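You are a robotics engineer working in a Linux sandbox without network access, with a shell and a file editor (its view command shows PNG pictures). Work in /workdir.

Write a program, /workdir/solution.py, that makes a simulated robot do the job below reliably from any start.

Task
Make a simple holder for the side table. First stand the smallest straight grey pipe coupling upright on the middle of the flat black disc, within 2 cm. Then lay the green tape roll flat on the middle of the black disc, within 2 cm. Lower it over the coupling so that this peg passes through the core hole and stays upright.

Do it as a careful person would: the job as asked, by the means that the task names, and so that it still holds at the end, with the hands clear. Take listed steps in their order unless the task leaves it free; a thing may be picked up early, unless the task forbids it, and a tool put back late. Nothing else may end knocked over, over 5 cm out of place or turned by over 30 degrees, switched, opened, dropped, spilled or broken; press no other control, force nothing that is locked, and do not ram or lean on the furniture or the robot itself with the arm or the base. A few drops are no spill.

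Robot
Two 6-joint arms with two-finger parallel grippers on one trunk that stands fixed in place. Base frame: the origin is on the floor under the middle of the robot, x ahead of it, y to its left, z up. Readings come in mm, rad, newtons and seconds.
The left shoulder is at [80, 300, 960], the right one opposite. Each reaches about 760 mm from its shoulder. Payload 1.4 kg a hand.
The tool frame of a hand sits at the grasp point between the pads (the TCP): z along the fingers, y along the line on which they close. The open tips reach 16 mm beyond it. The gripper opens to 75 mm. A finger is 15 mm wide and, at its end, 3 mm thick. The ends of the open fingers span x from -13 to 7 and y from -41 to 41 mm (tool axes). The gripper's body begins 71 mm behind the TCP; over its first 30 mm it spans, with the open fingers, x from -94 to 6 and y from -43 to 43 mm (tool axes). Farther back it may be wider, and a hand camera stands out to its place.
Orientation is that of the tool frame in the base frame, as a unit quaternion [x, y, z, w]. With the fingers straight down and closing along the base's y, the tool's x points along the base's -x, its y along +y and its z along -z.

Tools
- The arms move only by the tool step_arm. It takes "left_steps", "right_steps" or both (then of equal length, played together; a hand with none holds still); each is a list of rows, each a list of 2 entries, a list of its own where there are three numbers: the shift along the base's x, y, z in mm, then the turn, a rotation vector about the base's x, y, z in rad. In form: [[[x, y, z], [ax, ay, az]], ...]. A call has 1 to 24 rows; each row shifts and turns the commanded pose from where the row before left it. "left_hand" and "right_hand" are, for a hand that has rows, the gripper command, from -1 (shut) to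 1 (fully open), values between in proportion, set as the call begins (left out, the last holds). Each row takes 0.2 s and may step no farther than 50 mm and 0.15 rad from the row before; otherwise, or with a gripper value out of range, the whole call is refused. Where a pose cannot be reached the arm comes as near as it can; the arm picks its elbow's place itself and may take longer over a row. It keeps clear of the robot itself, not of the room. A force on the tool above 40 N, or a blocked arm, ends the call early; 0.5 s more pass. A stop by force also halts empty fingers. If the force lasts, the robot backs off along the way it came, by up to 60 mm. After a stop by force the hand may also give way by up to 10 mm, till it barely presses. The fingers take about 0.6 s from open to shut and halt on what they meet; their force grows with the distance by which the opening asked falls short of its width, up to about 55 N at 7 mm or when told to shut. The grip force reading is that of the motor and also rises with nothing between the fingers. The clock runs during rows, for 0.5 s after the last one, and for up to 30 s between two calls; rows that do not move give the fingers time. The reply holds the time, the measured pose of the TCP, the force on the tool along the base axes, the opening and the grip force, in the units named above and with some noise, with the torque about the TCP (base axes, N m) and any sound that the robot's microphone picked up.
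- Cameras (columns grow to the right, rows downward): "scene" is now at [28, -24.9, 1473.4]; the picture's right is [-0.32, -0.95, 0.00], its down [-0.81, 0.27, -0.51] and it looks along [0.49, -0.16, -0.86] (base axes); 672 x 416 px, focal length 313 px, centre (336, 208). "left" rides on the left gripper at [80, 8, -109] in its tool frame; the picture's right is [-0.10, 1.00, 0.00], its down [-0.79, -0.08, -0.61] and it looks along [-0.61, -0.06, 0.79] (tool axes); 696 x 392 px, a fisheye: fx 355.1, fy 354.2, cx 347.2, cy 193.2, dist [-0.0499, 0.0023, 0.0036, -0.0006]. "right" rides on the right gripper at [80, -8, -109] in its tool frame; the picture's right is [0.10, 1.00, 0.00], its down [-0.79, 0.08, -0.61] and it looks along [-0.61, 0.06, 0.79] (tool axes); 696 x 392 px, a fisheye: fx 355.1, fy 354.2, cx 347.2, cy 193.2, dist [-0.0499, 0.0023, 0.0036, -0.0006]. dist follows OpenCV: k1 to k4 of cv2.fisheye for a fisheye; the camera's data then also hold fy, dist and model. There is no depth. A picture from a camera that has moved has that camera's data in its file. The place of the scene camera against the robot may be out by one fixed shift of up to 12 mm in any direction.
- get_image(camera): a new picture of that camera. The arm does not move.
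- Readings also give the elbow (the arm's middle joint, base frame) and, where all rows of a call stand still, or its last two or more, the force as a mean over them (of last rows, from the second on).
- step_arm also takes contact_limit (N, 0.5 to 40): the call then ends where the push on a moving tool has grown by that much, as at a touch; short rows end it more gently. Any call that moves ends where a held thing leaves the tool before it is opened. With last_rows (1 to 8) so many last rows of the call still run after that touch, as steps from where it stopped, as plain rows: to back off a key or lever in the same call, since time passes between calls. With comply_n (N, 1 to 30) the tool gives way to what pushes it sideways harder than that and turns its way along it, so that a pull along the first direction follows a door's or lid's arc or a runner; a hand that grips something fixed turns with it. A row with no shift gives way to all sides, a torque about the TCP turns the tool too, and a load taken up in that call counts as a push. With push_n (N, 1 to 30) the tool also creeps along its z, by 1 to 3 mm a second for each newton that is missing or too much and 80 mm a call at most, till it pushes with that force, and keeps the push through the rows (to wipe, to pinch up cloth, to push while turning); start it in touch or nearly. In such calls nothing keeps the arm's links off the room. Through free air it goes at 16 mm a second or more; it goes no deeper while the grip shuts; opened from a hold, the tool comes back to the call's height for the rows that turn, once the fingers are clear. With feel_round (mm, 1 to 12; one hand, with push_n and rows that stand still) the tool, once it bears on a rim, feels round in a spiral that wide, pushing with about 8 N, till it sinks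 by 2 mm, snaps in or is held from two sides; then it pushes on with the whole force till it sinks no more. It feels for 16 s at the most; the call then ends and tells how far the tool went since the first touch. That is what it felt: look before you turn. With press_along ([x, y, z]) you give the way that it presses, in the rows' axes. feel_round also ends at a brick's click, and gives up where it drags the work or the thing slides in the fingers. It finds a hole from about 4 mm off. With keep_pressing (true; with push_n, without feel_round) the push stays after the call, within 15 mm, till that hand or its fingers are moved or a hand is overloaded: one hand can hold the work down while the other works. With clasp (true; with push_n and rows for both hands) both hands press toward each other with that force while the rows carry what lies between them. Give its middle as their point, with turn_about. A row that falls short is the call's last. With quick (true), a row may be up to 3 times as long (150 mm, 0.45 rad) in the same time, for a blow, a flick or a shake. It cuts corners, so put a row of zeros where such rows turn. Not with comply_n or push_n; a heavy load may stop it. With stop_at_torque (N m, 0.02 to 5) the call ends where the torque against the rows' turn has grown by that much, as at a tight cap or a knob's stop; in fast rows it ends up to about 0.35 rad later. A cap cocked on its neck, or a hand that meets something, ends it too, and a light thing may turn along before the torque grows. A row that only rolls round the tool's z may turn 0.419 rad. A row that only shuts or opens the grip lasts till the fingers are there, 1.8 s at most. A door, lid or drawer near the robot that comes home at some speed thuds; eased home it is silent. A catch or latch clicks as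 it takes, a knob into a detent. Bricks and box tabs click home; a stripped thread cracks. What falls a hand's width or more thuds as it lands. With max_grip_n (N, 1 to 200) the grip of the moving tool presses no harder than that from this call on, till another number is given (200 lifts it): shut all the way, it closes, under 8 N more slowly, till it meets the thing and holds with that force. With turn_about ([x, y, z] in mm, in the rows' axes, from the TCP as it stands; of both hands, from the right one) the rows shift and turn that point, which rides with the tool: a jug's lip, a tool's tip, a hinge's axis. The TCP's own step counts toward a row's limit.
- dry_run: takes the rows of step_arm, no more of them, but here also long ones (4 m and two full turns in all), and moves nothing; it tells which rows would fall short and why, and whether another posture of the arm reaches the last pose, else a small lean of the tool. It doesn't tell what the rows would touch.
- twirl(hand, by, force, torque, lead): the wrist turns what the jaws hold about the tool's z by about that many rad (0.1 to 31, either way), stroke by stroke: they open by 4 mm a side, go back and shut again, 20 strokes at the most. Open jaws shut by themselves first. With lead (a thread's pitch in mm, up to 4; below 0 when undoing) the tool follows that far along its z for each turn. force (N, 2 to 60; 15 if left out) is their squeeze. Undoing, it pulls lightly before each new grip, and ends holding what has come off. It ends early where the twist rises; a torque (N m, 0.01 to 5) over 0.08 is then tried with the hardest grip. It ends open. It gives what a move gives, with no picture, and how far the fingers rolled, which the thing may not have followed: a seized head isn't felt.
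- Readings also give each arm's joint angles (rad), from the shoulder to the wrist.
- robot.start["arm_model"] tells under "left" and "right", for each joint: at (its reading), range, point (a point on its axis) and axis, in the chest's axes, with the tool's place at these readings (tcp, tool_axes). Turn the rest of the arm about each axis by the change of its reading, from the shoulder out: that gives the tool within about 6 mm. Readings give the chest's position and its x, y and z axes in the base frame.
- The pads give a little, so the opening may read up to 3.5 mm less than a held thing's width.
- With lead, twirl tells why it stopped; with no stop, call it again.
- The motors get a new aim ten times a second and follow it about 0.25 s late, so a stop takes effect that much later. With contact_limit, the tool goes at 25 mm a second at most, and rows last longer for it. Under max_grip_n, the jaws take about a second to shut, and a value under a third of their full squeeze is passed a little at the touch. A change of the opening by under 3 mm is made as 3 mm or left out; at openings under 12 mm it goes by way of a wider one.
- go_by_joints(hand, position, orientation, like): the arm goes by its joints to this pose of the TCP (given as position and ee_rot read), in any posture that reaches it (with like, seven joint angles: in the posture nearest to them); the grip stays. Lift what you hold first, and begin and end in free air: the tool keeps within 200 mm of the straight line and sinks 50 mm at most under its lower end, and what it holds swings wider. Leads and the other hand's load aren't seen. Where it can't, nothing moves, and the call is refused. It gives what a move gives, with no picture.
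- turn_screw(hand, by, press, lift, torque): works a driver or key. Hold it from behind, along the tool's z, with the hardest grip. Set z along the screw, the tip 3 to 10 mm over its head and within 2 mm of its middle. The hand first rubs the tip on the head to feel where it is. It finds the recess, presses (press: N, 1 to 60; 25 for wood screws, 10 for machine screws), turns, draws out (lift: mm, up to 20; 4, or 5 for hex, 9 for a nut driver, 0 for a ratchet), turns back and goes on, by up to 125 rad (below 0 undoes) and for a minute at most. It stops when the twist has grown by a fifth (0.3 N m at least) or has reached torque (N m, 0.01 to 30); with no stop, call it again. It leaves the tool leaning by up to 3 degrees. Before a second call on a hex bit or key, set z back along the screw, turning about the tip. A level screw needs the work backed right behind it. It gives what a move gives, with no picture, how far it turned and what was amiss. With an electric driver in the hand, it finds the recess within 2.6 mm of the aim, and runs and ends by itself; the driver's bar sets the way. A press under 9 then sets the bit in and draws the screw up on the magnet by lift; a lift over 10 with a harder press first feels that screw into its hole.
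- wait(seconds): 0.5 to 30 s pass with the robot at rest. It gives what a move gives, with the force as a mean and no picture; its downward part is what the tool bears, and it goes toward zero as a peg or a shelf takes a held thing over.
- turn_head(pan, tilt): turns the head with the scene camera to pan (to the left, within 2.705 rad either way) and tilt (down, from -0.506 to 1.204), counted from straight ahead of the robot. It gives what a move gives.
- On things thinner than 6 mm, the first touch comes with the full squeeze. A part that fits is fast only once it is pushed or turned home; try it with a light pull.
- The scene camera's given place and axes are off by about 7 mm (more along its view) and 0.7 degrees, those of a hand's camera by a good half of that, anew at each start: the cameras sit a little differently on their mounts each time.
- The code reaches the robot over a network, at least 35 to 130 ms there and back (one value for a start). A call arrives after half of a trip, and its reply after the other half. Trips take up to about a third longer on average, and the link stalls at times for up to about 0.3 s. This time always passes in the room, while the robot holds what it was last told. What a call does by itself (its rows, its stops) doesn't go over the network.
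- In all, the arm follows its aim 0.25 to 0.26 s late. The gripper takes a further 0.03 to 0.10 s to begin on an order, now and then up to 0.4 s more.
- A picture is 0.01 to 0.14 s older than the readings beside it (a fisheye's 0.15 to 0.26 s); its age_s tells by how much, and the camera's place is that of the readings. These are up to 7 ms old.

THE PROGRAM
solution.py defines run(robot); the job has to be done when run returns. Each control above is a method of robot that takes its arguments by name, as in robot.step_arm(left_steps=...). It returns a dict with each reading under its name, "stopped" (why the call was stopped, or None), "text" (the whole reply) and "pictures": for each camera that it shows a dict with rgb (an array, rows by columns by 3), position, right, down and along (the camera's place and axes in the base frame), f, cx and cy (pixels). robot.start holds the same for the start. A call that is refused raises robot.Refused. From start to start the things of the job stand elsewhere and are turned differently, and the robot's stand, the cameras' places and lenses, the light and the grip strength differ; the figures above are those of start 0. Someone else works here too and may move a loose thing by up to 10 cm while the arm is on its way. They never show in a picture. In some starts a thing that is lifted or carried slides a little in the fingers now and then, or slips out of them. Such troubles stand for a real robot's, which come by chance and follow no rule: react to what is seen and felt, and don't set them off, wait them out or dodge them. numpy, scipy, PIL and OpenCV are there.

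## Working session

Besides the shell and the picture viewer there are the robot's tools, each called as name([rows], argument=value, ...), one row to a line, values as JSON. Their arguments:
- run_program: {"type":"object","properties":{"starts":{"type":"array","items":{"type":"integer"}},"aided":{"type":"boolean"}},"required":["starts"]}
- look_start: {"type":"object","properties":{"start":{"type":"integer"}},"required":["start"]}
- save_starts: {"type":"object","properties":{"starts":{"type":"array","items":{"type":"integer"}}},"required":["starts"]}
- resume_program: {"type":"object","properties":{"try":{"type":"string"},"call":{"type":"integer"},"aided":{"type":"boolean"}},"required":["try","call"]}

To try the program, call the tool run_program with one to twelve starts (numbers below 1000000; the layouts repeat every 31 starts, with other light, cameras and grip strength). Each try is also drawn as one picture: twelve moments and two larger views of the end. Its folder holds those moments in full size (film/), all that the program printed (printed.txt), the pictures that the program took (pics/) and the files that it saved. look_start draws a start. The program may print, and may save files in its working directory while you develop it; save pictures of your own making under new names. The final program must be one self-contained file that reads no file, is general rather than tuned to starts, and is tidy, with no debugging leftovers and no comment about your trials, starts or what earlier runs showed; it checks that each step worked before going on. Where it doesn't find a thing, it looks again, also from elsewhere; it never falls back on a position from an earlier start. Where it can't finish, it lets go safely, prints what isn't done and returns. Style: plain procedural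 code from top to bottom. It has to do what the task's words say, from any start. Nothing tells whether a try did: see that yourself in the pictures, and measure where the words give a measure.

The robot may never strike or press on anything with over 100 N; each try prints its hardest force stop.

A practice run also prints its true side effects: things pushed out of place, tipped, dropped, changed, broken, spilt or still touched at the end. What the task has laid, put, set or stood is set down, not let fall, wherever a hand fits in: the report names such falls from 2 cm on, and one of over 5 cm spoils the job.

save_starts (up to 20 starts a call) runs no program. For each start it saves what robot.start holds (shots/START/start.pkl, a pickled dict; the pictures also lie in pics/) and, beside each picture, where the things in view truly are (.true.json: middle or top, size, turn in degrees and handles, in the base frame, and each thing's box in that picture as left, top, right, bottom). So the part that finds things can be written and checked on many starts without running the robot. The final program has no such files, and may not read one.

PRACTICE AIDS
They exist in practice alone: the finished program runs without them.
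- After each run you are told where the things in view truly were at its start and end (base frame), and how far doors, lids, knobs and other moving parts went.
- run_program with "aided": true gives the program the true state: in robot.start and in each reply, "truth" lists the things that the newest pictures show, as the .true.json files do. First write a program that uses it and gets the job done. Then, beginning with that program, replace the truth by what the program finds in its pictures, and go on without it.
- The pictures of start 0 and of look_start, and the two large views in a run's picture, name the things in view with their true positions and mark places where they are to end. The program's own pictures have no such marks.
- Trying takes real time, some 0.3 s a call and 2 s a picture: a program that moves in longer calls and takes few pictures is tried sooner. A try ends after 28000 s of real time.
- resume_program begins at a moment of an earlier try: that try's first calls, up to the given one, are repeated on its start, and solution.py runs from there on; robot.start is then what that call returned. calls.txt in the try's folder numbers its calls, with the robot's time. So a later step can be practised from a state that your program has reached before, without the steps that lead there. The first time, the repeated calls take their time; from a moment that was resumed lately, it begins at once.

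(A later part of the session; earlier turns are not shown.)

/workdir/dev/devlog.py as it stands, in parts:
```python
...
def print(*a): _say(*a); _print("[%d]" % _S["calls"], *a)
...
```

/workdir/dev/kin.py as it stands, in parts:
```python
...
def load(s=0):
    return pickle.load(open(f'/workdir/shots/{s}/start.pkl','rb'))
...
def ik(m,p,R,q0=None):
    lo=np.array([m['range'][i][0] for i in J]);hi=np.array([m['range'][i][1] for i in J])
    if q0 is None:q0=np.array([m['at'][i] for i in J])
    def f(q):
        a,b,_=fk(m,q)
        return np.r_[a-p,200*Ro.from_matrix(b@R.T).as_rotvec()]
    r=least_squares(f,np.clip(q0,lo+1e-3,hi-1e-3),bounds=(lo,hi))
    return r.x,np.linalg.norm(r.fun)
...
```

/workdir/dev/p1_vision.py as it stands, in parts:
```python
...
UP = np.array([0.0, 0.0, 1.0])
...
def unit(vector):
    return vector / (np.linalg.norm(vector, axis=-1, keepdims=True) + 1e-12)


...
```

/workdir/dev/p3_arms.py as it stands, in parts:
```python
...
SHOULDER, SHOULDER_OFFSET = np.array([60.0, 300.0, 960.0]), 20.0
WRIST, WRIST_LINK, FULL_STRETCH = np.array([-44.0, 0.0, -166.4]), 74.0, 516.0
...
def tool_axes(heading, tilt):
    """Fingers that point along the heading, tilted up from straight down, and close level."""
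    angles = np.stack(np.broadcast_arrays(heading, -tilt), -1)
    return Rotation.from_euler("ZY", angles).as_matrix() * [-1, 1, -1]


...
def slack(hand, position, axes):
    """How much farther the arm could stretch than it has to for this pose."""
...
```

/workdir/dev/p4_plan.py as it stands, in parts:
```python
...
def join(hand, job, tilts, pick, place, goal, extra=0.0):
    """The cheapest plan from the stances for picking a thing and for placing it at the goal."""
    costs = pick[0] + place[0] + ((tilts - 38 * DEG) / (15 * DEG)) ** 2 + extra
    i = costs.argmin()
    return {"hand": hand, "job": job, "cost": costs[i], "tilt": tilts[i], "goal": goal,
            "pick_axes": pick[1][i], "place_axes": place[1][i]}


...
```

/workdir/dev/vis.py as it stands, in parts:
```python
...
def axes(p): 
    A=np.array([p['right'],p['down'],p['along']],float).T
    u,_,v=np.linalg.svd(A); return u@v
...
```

```bash
cd /workdir/dev; mkdir -p old6; cp p*.py old6/; cat > t_pitch.py <<'E'
from kin import *
src=''.join(open('/workdir/dev/'+f).read() for f in('p1_vision.py','p2_scene.py','p3_arms.py'))
exec(src)
np.set_printoptions(suppress=True,linewidth=200,precision=2)
m=load()['arm_model']['left']
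for k in ('at','range','point','axis'): print(k,np.array(m[k]))
hand={'shoulder':SHOULDER,'lean':np.eye(3)}
def pitch(position,axes):
    wrist = position + axes @ WRIST - hand["shoulder"]
    out, fingers = unit(wrist * [1, 1, 0]), axes[..., 2]
    link = unit(out * (fingers * out).sum(-1, keepdims=True) + fingers * UP)
    span=wrist - WRIST_LINK * link - SHOULDER_OFFSET * out
    d=np.linalg.norm(span)
    th=lambda v:np.arctan2(v@out,-v[2])
    fore=th(span)-np.arccos(np.clip((d*d+252.2**2-264**2)/(2*d*252.2),-1,1))
    return fore,th(link)
rng=np.random.default_rng(0)
for i in range(25):
    p=np.array([rng.uniform(450,700),rng.uniform(100,400),rng.uniform(880,1000)]);R=tool_axes(rng.uniform(-1.2,1.2),rng.uniform(0.2,1.1))
    q,e=ik(m,p,R)
    f,l=pitch(p,R)
    print(p.round(),'err %.1f'%e,q,'slack %.0f'%slack(hand,p,R),'fore %.2f link %.2f  diff %.2f sum %.2f'%(f,l,f-l,q[3]-(f-l)))
E
python3 t_pitch.py
```

```text
at [ 0.    0.47  0.    1.63  1.05  1.56 -0.  ]
range [[-2.58  3.02]
 [-1.54  2.06]
 [ 0.    0.  ]
 [ 0.03  3.05]
 [-1.54  1.54]
 [ 0.03  3.11]
 [-2.06  2.06]]
point [[ 60.  300.  -40.9]
 [ 80.  300.    0. ]
 [ 80.  300.    0. ]
 [198.8 299.9 235.8]
 [441.  299.9 165.5]
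 [480.6 299.9  91.5]
 [441.2 299.6  56.2]]
axis [[ 0.    0.   -1.  ]
 [ 0.    1.    0.  ]
 [ 0.    0.    0.  ]
 [ 0.    1.    0.  ]
 [ 0.    1.    0.  ]
 [ 1.   -0.    0.  ]
 [-0.    0.01  1.  ]]
[609. 181. 885.] err 0.0 [ 0.04  0.87  1.13  0.61  0.76 -0.89] slack 50 fore 1.38 link 0.53  diff 0.85 sum -0.24
[678. 282. 968.] err 0.0 [0.06 0.68 1.29 0.14 1.71 0.08] slack 69 fore 1.42 link 1.04  diff 0.38 sum -0.24
[654. 101. 983.] err 20.0 [ 0.2   1.15  0.24  1.04  0.94 -0.66] slack -33 fore 1.99 link 0.61  diff 1.38 sum -0.34
[494. 359. 945.] err 0.0 [-0.21  0.35  1.59  0.73  1.21 -0.61] slack 113 fore 1.44 link 0.47  diff 0.97 sum -0.24
[457. 137. 960.] err 0.0 [0.54 0.25 1.72 0.64 2.13 0.73] slack 134 fore 1.41 link 0.53  diff 0.88 sum -0.24
[546. 399. 998.] err 0.0 [-0.15  0.35  1.5   0.53  1.78  0.21] slack 99 fore 1.54 link 0.76  diff 0.77 sum -0.24
[622. 217. 896.] err 0.0 [0.23 0.9  0.93 0.79 2.02 0.64] slack 30 fore 1.55 link 0.52  diff 1.03 sum -0.24
[528. 246. 987.] err 0.0 [0.21 0.75 0.77 1.44 2.06 1.2 ] slack 18 fore 1.86 link 0.18  diff 1.68 sum -0.24
[593. 197. 951.] err 0.0 [ 0.17  0.78  0.91  0.91  1.46 -0.19] slack 28 fore 1.70 link 0.54  diff 1.16 sum -0.24
[673. 168. 955.] err 2.7 [ 0.07  1.21  0.24  0.98  0.87 -0.65] slack -5 fore 1.93 link 0.70  diff 1.23 sum -0.26
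[647. 172. 985.] err 47.2 [ 0.16  1.1   0.24  1.28  1.19 -0.78] slack -75 fore 2.03 link 0.33  diff 1.70 sum -0.42
[488. 235. 976.] err 0.0 [ 0.15  0.6   1.04  1.28  1.45 -0.48] slack 40 fore 1.74 link 0.22  diff 1.52 sum -0.24
[551. 160. 891.] err 0.0 [0.31 0.74 1.18 0.8  1.79 0.46] slack 56 fore 1.46 link 0.42  diff 1.04 sum -0.24
[618. 160. 993.] err 51.4 [ 0.25  1.07  0.24  1.34  1.55 -0.07] slack -79 fore 2.05 link 0.29  diff 1.76 sum -0.41
[607. 378. 933.] err 0.0 [-0.04  1.05  0.48  1.25  2.12  0.95] slack 4 fore 1.85 link 0.36  diff 1.49 sum -0.24
[556. 286. 999.] err 0.4 [0.14 0.9  0.46 1.54 2.14 1.15] slack 2 fore 2.03 link 0.24  diff 1.79 sum -0.25
[639. 249. 944.] err 15.1 [0.16 1.16 0.24 1.27 1.98 0.74] slack -24 fore 1.98 link 0.41  diff 1.57 sum -0.30
[634. 313. 992.] err 6.1 [-0.17  1.1   0.24  1.29  0.84 -0.89] slack -11 fore 2.04 link 0.48  diff 1.56 sum -0.27
[682. 390. 882.] err 0.0 [0.01 0.98 1.08 0.21 2.32 0.52] slack 44 fore 1.33 link 0.87  diff 0.45 sum -0.24
[689. 145. 997.] err 60.2 [0.4  1.18 0.24 1.03 2.47 0.92] slack -106 fore 1.97 link 0.30  diff 1.67 sum -0.64
[570. 170. 976.] err 25.3 [0.3  1.   0.38 1.54 2.   1.27] slack -38 fore 2.06 link 0.11  diff 1.94 sum -0.41
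[585. 233. 992.] err 0.0 [-0.04  0.76  0.86  1.08  0.81 -0.96] slack 24 fore 1.77 link 0.45  diff 1.32 sum -0.24
[604. 109. 966.] err 0.0 [ 0.19  0.87  0.8   0.87  0.88 -0.74] slack 20 fore 1.72 link 0.60  diff 1.11 sum -0.24
[578. 379. 888.] err 1.4 [-0.15  1.23  0.24  1.46  1.73  0.65] slack -2 fore 1.91 link 0.21  diff 1.70 sum -0.24
[536. 229. 996.] err 0.0 [0.17 0.64 0.92 1.17 1.7  0.29] slack 29 fore 1.82 link 0.41  diff 1.41 sum -0.24
```

```bash
cd /workdir/runs; ls | tail -30; grep -v "^  pic.*disc" 022_start208/dev.txt | sed -n 30,90p | cut -c1-200
```

```text
019_start2
019_start21
019_start22
019_start23
019_start25
019_start3
019_start4
019_start5
019_start6
020_start25
020_start56
021_start25
021_start56
021_start87
022_start200
022_start201
022_start202
022_start203
022_start204
022_start205
022_start206
022_start207
022_start208
022_start209
022_start210
022_start211
023_start204
024_start59
025_start59
026_start59
Setback: the peg isn't seen where it was.
    30 t54 l cmd [ 0.   0.  74.6]  at [581.4, 138.8, 984.1] F [-0. -0. -2.] g 52.0 
    31 t58 l cmd [-321.4  261.2   11. ] [-3.6 42.  42.2] at [263.5, 400.6, 1002.8] F [ 2. -1.  1.] g 52.0 
scene {'disc': array([598.8, -81.8, 863.8]), 'edge': 478.0, 'roll': array([ 572.4, -324.6,  863.8]), 'peg': array([574. ,  82.8, 863.8]), 'clutter': 108}
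    34 t64 r cmd [224.1 270.    0.9] [ -0.5 -15.4  48.1] at [484.1, -128.3, 998.1] F [-9. -4. -5.] g 75.0 
    35 t65 r cmd [0. 0. 0.]  at [484.1, -128.2, 998.2] F [-4. -3. -3.] g 75.0 
  pic 8 roll foot [617.4 -66.2 868.8] moved [19.5  5.2  0. ] lean [ 0. -0.] share 0.05 4
  pic 8 peg foot [600.  -72.6 868.7] moved [ 2.2 -1.2 -0.1] lean [0. 0.] share 0.09 8
inspected right lean [ 1.1  1.  -0.5] top 862.8 mount [  77.7   -9.3 -109.8] 71.0
    38 t72 r cmd [-224.1 -271.9   -0.5] [  0.5  16.1 -47.9] at [262.2, -398.0, 997.5] F [ 2.  2. -1.] g 75.0 
    39 t76 l cmd [ 198.3 -262.6   -7.7] [  1.  -14.7 -47.9] at [457.7, 140.0, 996.7] F [-4.  3. -2.] g 52.0 
    40 t78 l cmd [0. 0. 0.]  at [457.8, 140.5, 996.8] F [-1.  1. -1.] g 75.0 
  pic 9 peg foot [567.2  90.3 860.6] moved [-5.9 -2.9  0.4] lean [ 0.2 -0.9] share 0.91 80
PLAN right stand peg cost 0.4 tilt 48 [567.  90.] -> [598. -71.]
    43 t84 l cmd [-197.8  259.5   -1.7] [-0.9 15.2 47.5] at [264.0, 396.6, 994.6] F [ 2. -1.  1.] g 75.0 
pick_up call 43
    44 t89 r cmd [241.6 439.5   0.3] [  4.  -40.3  61.2] at [502.1, 36.9, 999.7] F [-5. -4. -2.] g 75.0 
    45 t91 r cmd [0. 0. 0.]  at [501.9, 37.6, 999.7] F [-3. -1.  0.] g 52.0 
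    46 t92 r cmd [ -1.8   1.  -53.7]  at [502.9, 39.5, 951.3] F [-3. -3.  2.] g 52.0 
  pic 10 peg foot [566.3  94.7 867. ] moved [-0.9  4.5  4.3] lean [0.4 0.3] share 0.83 73
    49 t95 r cmd [ 40.1  37.3 -22.8]  at [540.8, 75.9, 927.4] F [-6. -5. -2.] g 52.0 
  pic 11 peg foot [566.2  96.4 867.6] moved [-0.1  1.7  0.6] lean [-0.   1.1] share 0.83 60
    52 t98 r cmd [ 21.6  17.5 -14.6]  at [562.9, 94.3, 912.9] F [-7. -6. -1.] g 52.0 
  pic 12 peg foot [565.3  96.4 868.3] moved [-0.9 -0.1  0.7] lean [-0.2  1.3] share 0.87 62
    55 t100 r cmd [ -1.4  -1.  -11.5]  at [562.2, 94.0, 903.1] F [2. 1. 3.] g 52.0 
  pic 13 peg foot [564.6  95.4 868.3] moved [-0.7 -0.9 -0. ] lean [-0.2  1.3] share 0.85 61
    58 t104 r cmd [0. 0. 0.]  at [562.5, 94.7, 903.1] F [-6. -6. -0.] g 30.1 
carry call 58
    59 t106 r cmd [-5.7 -4.5 26.5]  at [555.8, 89.5, 905.9] F [ 4.  2. -1.] g 30.1 
    60 t107 r cmd [ 0.3  0.6 23.6] [ 1.4 -3.  -0.1] at [554.9, 89.2, 938.2] F [4. 3. 1.] g 30.1 
    61 t108 r cmd [ 0.7  0.4 -6.1]  at [555.5, 89.5, 936.1] F [5. 2. 2.] g 30.1 
  pic 14 peg foot [558.1  92.4 901.7] moved [0.1 0.9 0.3] lean [-0.2 -0.6] share 0.73 53
  load in tool [24.   0.9 24.9] [-76.7   0.4 -64.1] slack 39 tilt 50.4
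    64 t112 r cmd [-15.2 -73.1  -7. ] [ 0.3  0.6 -4.9] at [539.6, 19.7, 923.2] F [ 4.  2. -1.] g 26.8 
    65 t113 r cmd [-15.  -76.3   5.9] [ 0.6 -0.4 -5. ] at [526.4, -49.3, 930.3] F [ 1.  1. -1.] g 1.5 stopped in row 4 (right hand): the held thing left the tool; the commanded pose is now the measure
Setback: the right hand was stopped: stopped in row 4 (right hand): the held thing left the tool; the commanded pose is now the measured one.
recover call 65
let_go call 68
    69 t122 r cmd [0. 0. 0.]  at [526.2, -49.2, 929.9] F [-1.  0.  0.] g 52.4 
    70 t123 r cmd [ 0.  0. 12.]  at [524.3, -50.6, 931.1] F [-0.  1. -2.] g 52.4 
    71 t124 r cmd [-30.8 -16.6  40. ]  at [498.7, -63.6, 980.2] F [ 4.  2. -0.] g 52.4 
    72 t128 r cmd [-238.7 -336.4   17.6] [ -0.8  41.9 -52.4] at [257.9, -402.3, 998.4] F [ 1.  1. -0.] g 52.4 
scene {'disc': array([596.4, -84.7, 864.4]), 'edge': 474.0, 'roll': array([ 569.6, -327.6,  864.4]), 'clutter': 119}
scene {'disc': array([598.6, -84.1, 863.5]), 'edge': 478.0, 'roll': array([ 572.1, -327.4,  863.5]), 'clutter': 133}
scene {'disc': array([598.7, -81.8, 864. ]), 'edge': 478.0, 'roll': array([ 572.5, -325.1,  864. ]), 'clutter': 119}
    79 t138 r cmd [227.2 272.9  -0.6] [ -0.6 -15.5  48.1] at [484.7, -132.4, 1001.6] F [-6. -3. -2.] g 52.4 
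    80 t140 r cmd [0. 0. 0.]  at [484.9, -133.7, 1001.9] F [ 0. -1. -2.] g 75.0 
  pic 18 roll foot [598.5 -73.5 868.6] moved [0. 0. 0.] lean [0. 0.] share 0.00 0
  pic 18 peg foot [601.  -73.5 868.6] moved [2.5 0.  0. ] lean [0. 0.] share 0.11 10
inspected right lean [ 1.1  1.1 -0.5] top 862.6 mount [  77.8   -9.5 -109.5] 75.0
    83 t147 r cmd [-224.9 -266.3   -4.3] [  1.   15.7 -47.6] at [262.0, -396.7, 994.7] F [ 3. -1.  2.] g 75.0 
    84 t150 l cmd [ 214.4 -262.4    0.5] [  0.4 -15.1 -47.2] at [476.8, 137.1, 995.8] F [-5.  3. -3.] g 75.0 
    85 t152 l cmd [0. 0. 0.]  at [476.9, 137.0, 995.9] F [-5.  2. -3.] g 75.0 
  pic 19 peg foot [555.8 109.1 882.4] moved [-34.2  19.1  22.3] lean [-1.1  2. ] share 0.00 0
  pic 19 peg foot [624.5 -30.3 842.3] moved [  34.5 -120.3  -17.9] lean [-4.4  3. ] share 0.35 19
    88 t162 l cmd [43.  16.8 -0.8] [0.1 0.2 3.2] at [519.5, 150.9, 997.3] F [ 1. -1.  0.] g 75.0 
    89 t164 l cmd [0. 0. 0.]  at [519.6, 151.2, 997.1] F [-4.  0. -0.] g 75.0 
  pic 20 peg foot [701.1  98.5 884.1] moved [-18.9   8.5  24. ] lean [0.3 2.4] share 0.00 0
  pic 20 peg foot [696.3 100.  887. ] moved [-23.7  10.   26.9] lean [0.3 1.2] share 0.00 0
    92 t175 l cmd [-259.6  248.8   -2. ] [-1.1 15.4 44.6] at [263.0, 401.4, 991.0] F [ 4. -1. -0.] g 75.0 
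    93 t178 r cmd [216.4 262.5   2.9] [ -0.8 -15.4  47.4] at [474.9, -137.2, 999.5] F [-3. -2. -2.] g 75.0 
```

```bash
cd /workdir/dev; cat > t_gw.py <<'E'
import glob,re
n=0;big=[]
for f in sorted(glob.glob('../runs/0[012]*/dev.txt')):
    L=open(f).read().split('\n'); hold=None
    for l in L:
        if l.startswith('carry call') and hold is None and last: hold=[last]
        m=re.match(r'\s+(\d+) t\d+ [lr] cmd.* g ([\d.]+)(.*)',l)
        if m:
            last=(int(m[1]),float(m[2]),'left the tool' in m[3])
            if hold is not None: hold.append(last)
        if hold is not None and (l.startswith('let_go') or l.startswith('recover')):
            n+=1
            g=[h[1] for h in hold]
            if max(g)-min(g)>1.2: print(f.split('/')[2],l.split()[0],hold[0][0],' '.join(('%.1f'%h[1])+('!' if h[2] else '') for h in hold)[:200])
            hold=None
print(n)
E
python3 t_gw.py
```

```text
008_start29 recover 106 28.8 27.1 27.1 27.1 27.1 27.1 27.1 27.1 27.1 27.1 27.1 27.1 27.1 27.1 27.1 27.1 27.1 27.1 27.1 27.1 27.1 27.1 27.1 27.1 27.1 27.1 27.1 27.1 27.1 27.1 27.1 27.1 27.1 27.1 27.1 27.1 27.1 27.1 27.1 27.1 
011_start7 recover 95 60.9 60.9 1.0!
012_start25 recover 99 60.8 25.9!
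012_start25 recover 139 60.5 60.5 60.5 33.2!
012_start28 recover 100 59.7 59.7 59.7 0.0!
012_start28 recover 140 61.2 61.2 61.2 61.2 31.9!
012_start28 recover 186 59.3 59.3 59.3 59.3 59.3 60.0 0.0!
012_start30 recover 62 28.9 28.9 28.9 28.9 0.0!
012_start31 recover 63 29.2 29.2 29.2 10.2!
013_start30 let_go 39 29.6 29.6 29.6 27.7 27.7 27.7 27.7 27.7 27.7 27.7 27.7 27.7 27.7 27.7 27.7 27.7 27.7 27.7 27.7
013_start44 recover 192 60.8 60.8 60.8 60.8 60.8 19.0!
013_start49 let_go 102 60.2 60.2 60.2 60.2 60.2 60.2 60.2 60.2 60.2 60.2 60.2 60.0 59.8 59.8 59.8 59.8 59.8 59.8 59.8 59.8 59.8 59.8 59.8 59.8 59.8 59.8 59.8 59.8 59.8 59.8 59.8 59.8 59.8 59.8 59.8 59.8 59.8 59.8 59.8 59.8 
014_start55 let_go 161 60.2 58.8 58.8 58.8 58.8 58.8 58.8 58.8 58.8 58.8 58.8 58.8 58.8 58.8 58.8 58.8 58.8 58.8 58.8 58.8 58.8 58.8 58.8 58.8 58.8 58.8 58.8 58.8 58.8 58.8 58.8 58.8
015_start58 recover 95 60.8 60.8 60.8 60.2 58.9 58.9 32.0!
015_start59 recover 39 28.6 28.6 28.6 28.6 0.0!
015_start59 recover 141 59.6 59.0 59.0 4.4!
015_start59 recover 183 60.1 60.1 33.0!
015_start59 recover 285 60.1 60.1 59.6 19.8!
015_start59 recover 326 60.7 60.7 60.7 20.2!
015_start59 recover 366 61.6 61.6 0.0!
015_start62 recover 126 59.6 2.1!
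015_start62 recover 166 59.6 59.6 59.6 0.0!
015_start62 recover 210 59.4 59.4 59.4 37.2!
015_start63 let_go 155 60.4 59.2 59.2 59.2 59.2 59.2 59.2 59.2 59.2 59.2 59.2 59.2 59.2 59.2 59.2 59.2 59.0 59.0 59.0 59.0 59.0 59.0 59.0 59.0 59.0 59.0 59.0 59.0 59.0 59.0 59.0 59.0 59.0 59.0 59.0 59.0 59.0
018_start93 recover 96 59.7 59.7 59.7 0.3!
019_start0 recover 181 61.1 61.1 61.1 21.0!
019_start19 let_go 99 60.9 60.9 60.9 60.9 60.9 75.0 75.0 75.0 75.0 75.0 75.0 75.0 75.0 75.0 75.0 75.0 75.0 75.0 75.0 75.0 75.0 59.0 59.0 59.0 58.8 58.8 58.8 58.8 58.8 58.8 58.8 58.8 58.8 58.8 58.8 58.8 58.8 58.8 58.8 58.8 
019_start22 recover 40 28.8 0.0!
019_start23 let_go 62 28.8 28.8 28.8 28.8 28.8 28.8 28.8 75.0 75.0 75.0 75.0 75.0 75.0 75.0 75.0 75.0 75.0 75.0 75.0 75.0 75.0 75.0 75.0 75.0 61.0 61.0 61.0 61.0 61.0 61.0 61.0 61.0 61.0 61.0 61.0 61.0 61.0 61.0 61.0 61.0 
019_start25 recover 37 29.2 29.2 29.2 29.2 29.2 1.4!
019_start4 recover 204 61.1 61.1 32.1!
019_start6 let_go 99 59.8 59.8 59.8 59.8 59.8 59.8 59.8 59.8 75.1 75.1 75.1 75.1 75.1 75.1 75.1 75.1 75.1 75.1 75.1 75.1 75.1 75.1 75.1 75.1 75.1 75.1 60.5 60.5 60.5 60.5 60.5 60.5 60.5 60.5 60.5 60.5 60.5 60.5 60.5 60.5 
020_start25 recover 108 61.0 61.0 61.0 27.1!
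020_start25 let_go 152 60.0 60.0 60.0 60.0 60.0 60.0 60.0 60.0 60.0 75.0 75.0 75.0 75.0 75.0 75.0 75.0 75.0 75.0 75.0 75.0 75.0 75.0 75.0 75.0 59.8 59.8 59.8 59.8 59.8 59.8 59.8 59.8 59.8 59.8 59.8 59.8 59.8 59.8 59.8 59.8 
020_start56 let_go 95 60.9 60.9 60.9 60.9 60.9 60.9 60.9 60.9 60.9 74.9 74.9 74.9 74.9 74.9 74.9 74.9 74.9 74.9 74.9 74.9 74.9 74.9 74.9 60.9 60.9 60.9 60.9 60.9 60.9 60.9 60.9 60.9 60.9 60.9 60.9 60.9 60.9 60.9 60.9 60.9 
021_start25 let_go 98 61.0 61.0 61.0 61.0 61.0 61.0 61.0 61.0 61.0 61.0 61.0 61.0 74.9 74.9 74.9 74.9 74.9 74.9 74.9 74.9 74.9 74.9 74.9 74.9 74.9 74.9 74.9 61.0 61.0 61.0 61.0 61.0 61.0 61.0 61.0 61.0 61.0 61.0 61.0 61.0 
021_start56 let_go 103 60.9 60.9 60.9 60.9 60.9 60.9 60.9 60.9 60.9 60.9 74.9 74.9 74.9 74.9 74.9 74.9 74.9 74.9 74.9 74.9 74.9 74.9 74.9 74.9 74.9 74.9 74.9 74.9 74.9 74.9 74.9 74.9 74.9 74.9 74.9 61.0 61.0 61.0 61.0 61.0 
021_start87 recover 122 61.0 61.0 61.0 61.0 61.0 61.0 61.0 61.0 61.0 74.9 74.9 74.9 74.9 74.9 74.9 74.9 74.9 74.9 74.9 74.9 74.9 74.9 74.9 74.9 74.9 60.8 60.8 60.8 60.8 60.8 60.8 60.8 60.8 60.8 60.8 60.8
022_start204 recover 58 28.9 28.9 28.9 0.0!
022_start204 recover 232 30.6 30.6 30.6 30.6 0.0!
022_start208 recover 58 30.1 30.1 30.1 30.1 26.8 1.5!
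023_start204 recover 35 28.6 28.6 28.6 0.0!
286
```

```bash
cd /workdir/runs; for f in $(grep -l "fallen peg cost" */dev.txt); do echo "== $f"; grep -E "^PLAN|^Setback|^Done|^Not done|^While" $f | cut -c1-130; done; ls 022_start204; tail -5 022_start204/calls.txt
```

```text
== 009_start13/dev.txt
PLAN right right fallen peg cost 8.1 tilt 54 [613. -27.] -> [ 552. -350.]
Setback: the thing to be gripped isn't where it was.
PLAN right right fallen peg cost 8.1 tilt 54 [615. -25.] -> [ 552. -350.]
Setback: the thing to be gripped isn't where it was.
PLAN right right fallen peg cost 8.1 tilt 54 [612. -27.] -> [ 557. -350.]
Setback: the thing to be gripped isn't where it was.
PLAN right right fallen peg cost 8.1 tilt 54 [617. -25.] -> [ 551. -350.]
Setback: the thing to be gripped isn't where it was.
PLAN right right fallen peg cost 8.0 tilt 54 [616. -25.] -> [ 552. -350.]
Setback: the thing to be gripped isn't where it was.
PLAN right right fallen peg cost 8.1 tilt 54 [613. -27.] -> [ 554. -350.]
Setback: the thing to be gripped isn't where it was.
PLAN right right fallen peg cost 8.0 tilt 54 [617. -25.] -> [ 551. -350.]
Setback: the thing to be gripped isn't where it was.
PLAN right right fallen peg cost 8.0 tilt 54 [616. -25.] -> [ 552. -350.]
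Setback: the thing to be gripped isn't where it was.
PLAN right right fallen peg cost 8.1 tilt 54 [615. -26.] -> [ 554. -350.]
Setback: the thing to be gripped isn't where it was.
Not done: the coupling doesn't stand on the middle of the disc, and the roll doesn't lie around the coupling.
== 010_start13/dev.txt
PLAN right shift fallen peg cost 22.9 tilt 40 [614. -26.] -> [554.  50.]
Setback: the fallen peg isn't seen where it was.
PLAN right right fallen peg cost 26.4 tilt 54 [613. -26.] -> [ 552. -350.]
Setback: the fallen peg isn't seen where it was.
PLAN right shift fallen peg cost 31.2 tilt 40 [615. -25.] -> [554.  50.]
Setback: the fallen peg isn't seen where it was.
PLAN left shift fallen peg cost 34.4 tilt 48 [614. -26.] -> [552. 100.]
PLAN left right fallen peg cost 9.0 tilt 54 [554. 106.] -> [552. 250.]
PLAN left stand peg cost 2.3 tilt 60 [551. 252.] -> [723.  97.]
PLAN left thread roll cost 4.2 tilt 58 [560. -76.] -> [722.  96.]
Done: the coupling stands on the middle of the disc, with the roll around it.
== 012_start30/dev.txt
PLAN left stand peg cost 0.0 tilt 40 [661. 257.] -> [559.  -9.]
Setback: the peg isn't seen where it was.
PLAN left stand peg cost 0.0 tilt 40 [663. 311.] -> [559. -10.]
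Setback: the left hand was stopped: stopped in row 6 (left hand): the held thing left the tool; the commanded pose is now the meas
PLAN left right fallen peg cost 8.7 tilt 54 [545. 276.] -> [558. 200.]
PLAN left stand peg cost 0.0 tilt 38 [562. 210.] -> [559.  -4.]
PLAN right thread roll cost 0.0 tilt 40 [ 594. -262.] -> [562.  -5.]
Setback: the peg isn't standing on the middle of the disc.
PLAN right thread roll cost 0.0 tilt 38 [ 597. -262.] -> [561. -12.]
Setback: the peg isn't standing on the middle of the disc.
PLAN right thread roll cost 0.0 tilt 38 [ 602. -258.] -> [561. -12.]
Setback: the peg isn't standing on the middle of the disc.
PLAN right thread roll cost 0.0 tilt 38 [ 608. -254.] -> [562.  -7.]
Setback: the peg isn't standing on the middle of the disc.
PLAN right thread roll cost 0.0 tilt 38 [ 613. -254.] -> [561. -12.]
Setback: the peg isn't standing on the middle of the disc.
Setback: the roll isn't found.
Setback: the roll isn't found.
Not done: the roll doesn't lie around the coupling.
== 019_start25/dev.txt
PLAN left stand peg cost 4.4 tilt 60 [664. 288.] -> [659. -49.]
Setback: the left hand was stopped: stopped in row 3 (left hand): the held thing left the tool; the commanded pose is now the meas
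PLAN left right fallen peg cost 14.9 tilt 54 [587. 183.] -> [550. 150.]
Setback: the left hand can't reach far enough.
PLAN left shift fallen peg cost 23.0 tilt 38 [587. 179.] -> [548. 200.]
PLAN left right fallen peg cost 10.0 tilt 54 [551. 211.] -> [548. 100.]
PLAN right stand peg cost 0.9 tilt 52 [553. 108.] -> [659. -49.]
PLAN right thread roll cost 1.1 tilt 54 [ 588. -246.] -> [660. -51.]
Setback: injected drop.
Done: the coupling stands on the middle of the disc, with the roll around it.
== 022_start204/dev.txt
PLAN left stand peg cost 2.8 tilt 62 [543. 135.] -> [721.  66.]
Setback: the peg isn't seen where it was.
PLAN left stand peg cost 2.9 tilt 62 [528.  53.] -> [722.  67.]
Setback: the left hand was stopped: stopped in row 6 (left hand): the held thing left the tool; the commanded pose is now the meas
PLAN left right fallen peg cost 22.8 tilt 54 [659.  91.] -> [550. 200.]
Setback: the fallen peg isn't seen where it was.
PLAN left right fallen peg cost 21.3 tilt 54 [656.  92.] -> [550. 200.]
Setback: the fallen peg isn't seen where it was.
PLAN left shift fallen peg cost 29.1 tilt 54 [661.  91.] -> [589. 150.]
PLAN left right fallen peg cost 9.8 tilt 54 [611. 144.] -> [550. 200.]
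Setback: the fallen peg isn't seen where it was.
PLAN left right fallen peg cost 16.9 tilt 54 [594. 148.] -> [549. 200.]
Setback: the left hand was stopped: stopped in row 23 (left hand): the held thing left the tool; the commanded pose is now the mea
PLAN left right fallen peg cost 13.6 tilt 54 [527. 340.] -> [547. 200.]
Setback: the left hand can't reach far enough.
PLAN left right fallen peg cost 13.6 tilt 54 [524. 340.] -> [547. 150.]
Setback: the left hand can't reach far enough.
PLAN left right fallen peg cost 13.6 tilt 54 [533. 340.] -> [548. 200.]
Setback: the left hand doesn't get to its place.
PLAN left right fallen peg cost 13.6 tilt 54 [532. 340.] -> [547. 200.]
Setback: the left hand doesn't get to its place.
PLAN left right fallen peg cost 13.6 tilt 54 [529. 341.] -> [547. 200.]
Setback: the left hand doesn't get to its place.
PLAN left right fallen peg cost 13.6 tilt 54 [530. 341.] -> [549. 200.]
Setback: the left hand can't reach far enough.
Not done: the coupling doesn't stand on the middle of the disc, and the roll doesn't lie around the coupling.
== 023_start204/dev.txt
PLAN left stand peg cost 2.9 tilt 62 [529.  53.] -> [721.  66.]
Setback: the left hand was stopped: stopped in row 6 (left hand): the held thing left the tool; the commanded pose is now the meas
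PLAN left right fallen peg cost 15.9 tilt 54 [625.  10.] -> [550. 200.]
Setback: the fallen peg isn't seen where it was.
PLAN left right fallen peg cost 14.7 tilt 54 [626.  21.] -> [548. 200.]
Setback: the fallen peg isn't seen where it was.
PLAN right shift fallen peg cost 24.4 tilt 48 [626.  12.] -> [ 588. -250.]
PLAN right right fallen peg cost 9.6 tilt 54 [ 620. -240.] -> [ 548. -350.]
Setback: the fallen peg isn't seen where it was.
PLAN right right fallen peg cost 17.1 tilt 54 [ 606. -241.] -> [ 547. -350.]
Setback: the fallen peg isn't seen where it was.
PLAN right shift fallen peg cost 18.4 tilt 38 [ 612. -240.] -> [ 589. -250.]
PLAN right right fallen peg cost 7.4 tilt 54 [ 597. -250.] -> [ 549. -350.]
PLAN right shift peg cost 2.9 tilt 38 [ 549. -350.] -> [529.   0.]
PLAN left stand peg cost 2.9 tilt 62 [531.   8.] -> [722.  66.]
PLAN left thread roll cost 7.2 tilt 58 [ 560. -118.] -> [724.  70.]
Done: the coupling stands on the middle of the disc, with the roll around it.
calls.txt
dev.txt
film
film.png
log.pkl
pics
printed.txt
solution.py
365 556.0 s step_arm
366 556.8 s step_arm
367 557.5 s step_arm
368 559.5 s step_arm
369 562.6 s step_arm
```

```bash
cd /workdir/dev; for y in 1 5 10 20; do echo yaw $y; python3 t_end.py $y 1; done; grep -E "fallen peg foot" ../runs/023_start204/dev.txt | cut -c1-170 | head -70
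```

```text
yaw 1
41 share new 0.75 old 0.61 below .5: 5 / 10 err>12: 5 / 5
16 share new 0.88 old 0.88 below .5: 0 / 0 err>12: 2 / 2
yaw 5
41 share new 0.75 old 0.61 below .5: 5 / 10 err>12: 5 / 5
16 share new 0.89 old 0.88 below .5: 0 / 0 err>12: 2 / 2
yaw 10
41 share new 0.73 old 0.61 below .5: 7 / 10 err>12: 5 / 5
16 share new 0.88 old 0.88 below .5: 0 / 0 err>12: 2 / 2
yaw 20
41 share new 0.72 old 0.61 below .5: 8 / 10 err>12: 5 / 5
16 share new 0.89 old 0.88 below .5: 0 / 0 err>12: 2 / 2
  pic 13 fallen peg foot [625.3   9.6 862.5] moved [13.2 16.1  0.3] lean [-4.  -3.2] share 0.65 47 yaw 131 err [5.5 4.6 2.4] tilt 91
  pic 13 fallen peg foot [624.7   8.8 863.1] moved [12.5 15.2  0.9] lean [-4.  -3.2] share 0.64 46 yaw 132 err [4.9 3.8 3. ] tilt 91
  pic 14 fallen peg foot [628.1 -13.3 862.6] moved [  2.8 -23.   -1.3] lean [-4.3 -3.7] share 0.42 37 yaw 130 err [  8.2 -18.3   2.5] tilt 91
  pic 18 fallen peg foot [626.5  21.  857.7] moved [15.8 28.2 -4.5] lean [1.3 3. ] share 0.67 48 yaw 149 err [ 8.2 14.7 -2.3] tilt 91
  pic 19 fallen peg foot [600.8  15.5 873.9] moved [-25.7  -5.4   9.8] lean [2.  4.1] share 0.49 43 yaw 147 err [-17.2   9.1  13.9] tilt 91
  pic 22 fallen peg foot [595.   -3.7 882.7] moved [-15.7   2.1  20.5] lean [0.8 1.2] share 0.62 45 yaw 128 err [-23.8  -9.9  22.7] tilt 91
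  pic 22 fallen peg foot [594.9  -3.8 882.7] moved [-15.7   2.1  20.6] lean [1.  1.2] share 0.60 44 yaw 128 err [-23.8 -10.   22.7] tilt 91
  pic 22 fallen peg foot [594.6  -4.  882.7] moved [-16.    1.8  20.5] lean [-0.2  2.7] share 0.60 44 yaw 128 err [-23.7 -10.   22.7] tilt 91
  pic 22 fallen peg foot [596.1  -3.1 881.7] moved [-14.5   2.7  19.5] lean [-1.2  1. ] share 0.62 45 yaw 126 err [-22.6  -8.9  21.7] tilt 91
  pic 23 fallen peg foot [625.7  12.1 859.5] moved [15.1 18.  -2.7] lean [-3.8  1.6] share 0.74 65 yaw 125 err [ 7.1  7.1 -0.6] tilt 91
  pic 23 fallen peg foot [624.3   9.2 862.8] moved [13.7 15.1  0.6] lean [-3.1 -1.6] share 0.68 49 yaw 130 err [4.9 4.  2.8] tilt 91
  pic 23 fallen peg foot [624.3   8.7 863.5] moved [13.7 14.6  1.3] lean [-4.  -2.8] share 0.68 49 yaw 131 err [4.7 3.7 3.5] tilt 91
  pic 24 fallen peg foot [619.8  10.7 865.6] moved [-5.9 -1.5  3.4] lean [-2.8  2.3] share 0.93 67 yaw 125 err [1.3 5.3 5.5] tilt 91
  pic 25 fallen peg foot [618.6  10.1 866.3] moved [-1.2 -0.6  0.8] lean [-2.6  2.4] share 0.78 56 yaw 126 err [0.2 4.7 6.3] tilt 91
  pic 26 fallen peg foot [618.    9.9 867.4] moved [-0.6 -0.2  1. ] lean [-2.3  2.6] share 0.92 66 yaw 126 err [-0.3  4.4  7.4] tilt 91
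  pic 27 fallen peg foot [618.1   9.7 867.5] moved [ 0.1 -0.1  0.1] lean [-2.3  2.7] share 0.96 69 yaw 126 err [-0.2  4.3  7.4] tilt 91
  pic 28 fallen peg foot [618.7  10.6 895. ] moved [0.1 0.  0.3] lean [ 0.2 -0. ] share 0.72 52 yaw 126 err [-0.3  1.5  9. ] tilt 91
  pic 29 fallen peg foot [ 587.8 -250.2  888.8] moved [ -1.6  -0.  -11.7] lean [-0.   4.1] share 0.59 43 yaw 161 err [ 1.8 -2.2  4.7] tilt 96
  pic 32 fallen peg foot [ 620.2 -239.9  842.9] moved [ 44.1  16.1 -19.2] lean [-2.3 -5.3] share 0.70 62 yaw -23 err [ 30.9   5.7 -17.1] tilt 91
  pic 32 fallen peg foot [ 620.4 -239.7  842.9] moved [ 44.3  16.2 -19.3] lean [-1.7 -5.6] share 0.70 62 yaw 157 err [ 31.    5.7 -17.2] tilt 91
  pic 32 fallen peg foot [ 620.2 -239.9  842.9] moved [ 44.1  16.  -19.2] lean [-2.4 -5.3] share 0.70 62 yaw 157 err [ 31.    5.7 -17.1] tilt 91
  pic 33 fallen peg foot [ 661.9 -271.9  846.1] moved [ 41.7 -32.1 -16.1] lean [-2.  -4.6] share 0.37 32 yaw -25 err [ 72.8 -26.5 -13.9] tilt 91
  pic 36 fallen peg foot [ 605.5 -241.2  851.4] moved [ 29.   16.7 -10.8] lean [-1.9 -3.5] share 0.69 61 yaw -20 err [16.7  4.2 -8.6] tilt 91
  pic 36 fallen peg foot [ 606.4 -240.4  850.7] moved [ 29.9  17.5 -11.5] lean [ 1.9 -2.2] share 0.64 56 yaw -19 err [17.9  4.1 -9.3] tilt 91
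  pic 36 fallen peg foot [ 601.3 -241.   854.2] moved [24.8 17.  -8. ] lean [ 0.7 -3.4] share 0.67 59 yaw 160 err [12.5  3.8 -5.8] tilt 91
  pic 36 fallen peg foot [ 605.9 -240.9  851.2] moved [ 29.5  17.1 -11. ] lean [-0.6 -4.1] share 0.68 60 yaw 160 err [16.9  4.3 -8.8] tilt 91
  pic 36 fallen peg foot [ 605.9 -241.1  851.2] moved [ 29.4  16.9 -11. ] lean [-1.3 -3.8] share 0.68 60 yaw 160 err [17.   4.3 -8.8] tilt 91
  pic 37 fallen peg foot [ 597.8 -246.9  860.1] moved [-7.8 -5.7 -2. ] lean [-1.5 -2.6] share 0.39 34 yaw -21 err [ 9.1 -1.6  0.1] tilt 91
  pic 40 fallen peg foot [ 611.4 -240.3  847.8] moved [ 37.1  15.2 -14.4] lean [-0.5 -3.1] share 0.74 65 yaw -22 err [ 22.6   4.9 -12.2] tilt 91
  pic 40 fallen peg foot [ 612.  -240.3  847.5] moved [ 37.8  15.2 -14.7] lean [-0.7 -3.7] share 0.75 66 yaw 158 err [ 23.1   4.9 -12.5] tilt 91
  pic 40 fallen peg foot [ 611.9 -240.5  847.6] moved [ 37.6  15.  -14.6] lean [-1.5 -3.3] share 0.76 67 yaw 158 err [ 23.1   4.9 -12.5] tilt 91
  pic 41 fallen peg foot [ 592.9 -242.8  860.3] moved [-19.   -2.3  -1.9] lean [-1.2 -2.2] share 0.55 48 yaw 161 err [4.4 2.5 0.3] tilt 91
  pic 42 fallen peg foot [ 589.6 -245.6  863.4] moved [-3.3 -2.8  3.1] lean [-0.6 -0.5] share 0.66 58 yaw 161 err [ 1.5 -0.4  3.4] tilt 91
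  pic 43 fallen peg foot [ 589.  -246.   864.3] moved [-0.6 -0.4  1. ] lean [-0.3  0.3] share 0.66 58 yaw 161 err [ 1.  -0.9  4.3] tilt 91
  pic 44 fallen peg foot [ 587.1 -246.1  864.5] moved [-1.9 -0.1  0.2] lean [0.3 1.6] share 0.53 47 yaw 159 err [-0.5 -1.2  4.5] tilt 91
  pic 45 fallen peg foot [ 585.7 -242.3  897.8] moved [-2.5  2.6 -0.4] lean [8.5 2.2] share 0.56 49 yaw 162 err [-0.8  2.7  4.7] tilt 89
  pic 46 fallen peg foot [ 590.2 -248.7  898.9] moved [-0.1  1.1  2. ] lean [ 9.3 -3.7] share 0.60 53 yaw -175 err [-2.7 -2.   7.7] tilt 84
  pic 49 fallen peg foot [ 596.8 -249.6  864.3] moved [ 6.6 14.1  2.1] lean [-0.1  1.8] share 0.80 70 yaw 5 err [-1.8  2.5  4.3] tilt 91
  pic 49 fallen peg foot [ 596.8 -249.5  864.3] moved [ 6.6 14.2  2.1] lean [0.4 1.8] share 0.80 70 yaw 5 err [-1.8  2.5  4.3] tilt 91
  pic 49 fallen peg foot [ 596.8 -249.7  864.3] moved [ 6.6 14.   2.1] lean [-0.5  1.7] share 0.80 70 yaw -175 err [-1.7  2.5  4.3] tilt 91
  pic 50 fallen peg foot [ 599.4 -252.6  865. ] moved [ 2.6 -3.   2.8] lean [-0.1  3.5] share 0.66 58 yaw 1 err [ 1.2 -0.6  4.9] tilt 91
  pic 51 fallen peg foot [ 597.3 -254.9  866. ] moved [-2.1 -2.3  1. ] lean [-0.2  5.2] share 0.70 62 yaw 1 err [-0.4 -2.8  5.9] tilt 91
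  pic 52 fallen peg foot [ 595.9 -255.6  866.5] moved [-1.4 -0.7  0.4] lean [-0.2  5.3] share 0.67 43 yaw 1 err [-1.8 -3.6  6.4] tilt 91
  pic 53 fallen peg foot [ 606.8 -247.5  864.9] moved [10.9  8.1 -1.6] lean [-0.2  8.9] share 0.53 47 yaw -0 err [10.   4.5  4.7] tilt 91
  pic 54 fallen peg foot [ 594.6 -253.1  865.4] moved [-12.2  -5.6   0.5] lean [-0.2  8.3] share 0.62 40 yaw 0 err [-2.3 -1.1  5.2] tilt 91
  pic 55 fallen peg foot [ 594.9 -253.4  866.1] moved [ 0.3 -0.3  0.8] lean [-0.3  7.7] share 0.76 48 yaw 1 err [-2.2 -1.4  6. ] tilt 91
  pic 56 fallen peg foot [ 594.9 -253.3  892.3] moved [-1.2 -0.3  0.2] lean [2.9 2.4] share 0.66 42 yaw 3 err [-3.5 -0.   6.3] tilt 86
```

```bash
cd /workdir/dev; cat show.py; python3 show.py 023_start204:13 023_start204:23 023_start204:32 023_start204:40 023_start204:41 023_start204:49
```

```text
# show.py run:n[:kind] ...  -> /tmp/m.png ; re-fits the logged view and draws hits (yellow) and misses (red)
import sys
exec(open('/workdir/dev/replay.py').read().split("if __name__")[0])
ims=[]
for a in sys.argv[1:]:
    run,n,*k=a.split(':');run=glob.glob('/workdir/runs/'+run)[0]
    for m,ss in pickle.load(open(run+'/log.pkl','rb'))['seeks']:
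        if m!=int(n):continue
        s=[s for s in ss if not k or s['thing']['kind']==k[0]][0];v=s['view'];add_layers(v,s['cast'])
        t=best_fit(v,s["thing"],*s["args"][:2],DEG,DEG) if s["thing"]["kind"]=="fallen peg" else best_fit(v,s["thing"],*(*s["args"],DEG)[:4]);px=project(v,outline(v,t)[0])
        p,_,o,_=find_edges(v,t,2);good=project(v,p[abs(o)<.9])
        c=(px.min(0)+px.max(0))/2;half=max((px.max(0)-px.min(0))/[1.25,1])*.62+6;z=200/half
        M=np.array([[-z,0,250+z*c[0]],[0,-z,200+z*c[1]]])
        im=cv2.warpAffine(np.clip((v['lens']['rgb'][...,::-1]/255.)**.7*255,0,255).astype(np.uint8),M,(500,400),flags=cv2.INTER_CUBIC)
        hid=v['hidden'][pixel_index(v,px)]>0
        for q,h in zip(px,hid):cv2.circle(im,tuple((M@[*q,1]).round().astype(int).tolist()),1,(255,0,0) if h else (0,0,255),-1)
        for q in good:cv2.circle(im,tuple((M@[*q,1]).round().astype(int).tolist()),1,(0,255,255),-1)
        cv2.putText(im,'%s %.2f'%(a,t['share']),(5,20),0,.55,(255,255,0),1);ims.append(im)
while len(ims)%3: ims.append(ims[0]*0)
cv2.imwrite('/tmp/m.png',np.vstack([np.hstack(ims[i:i+3]) for i in range(0,len(ims),3)]))
```

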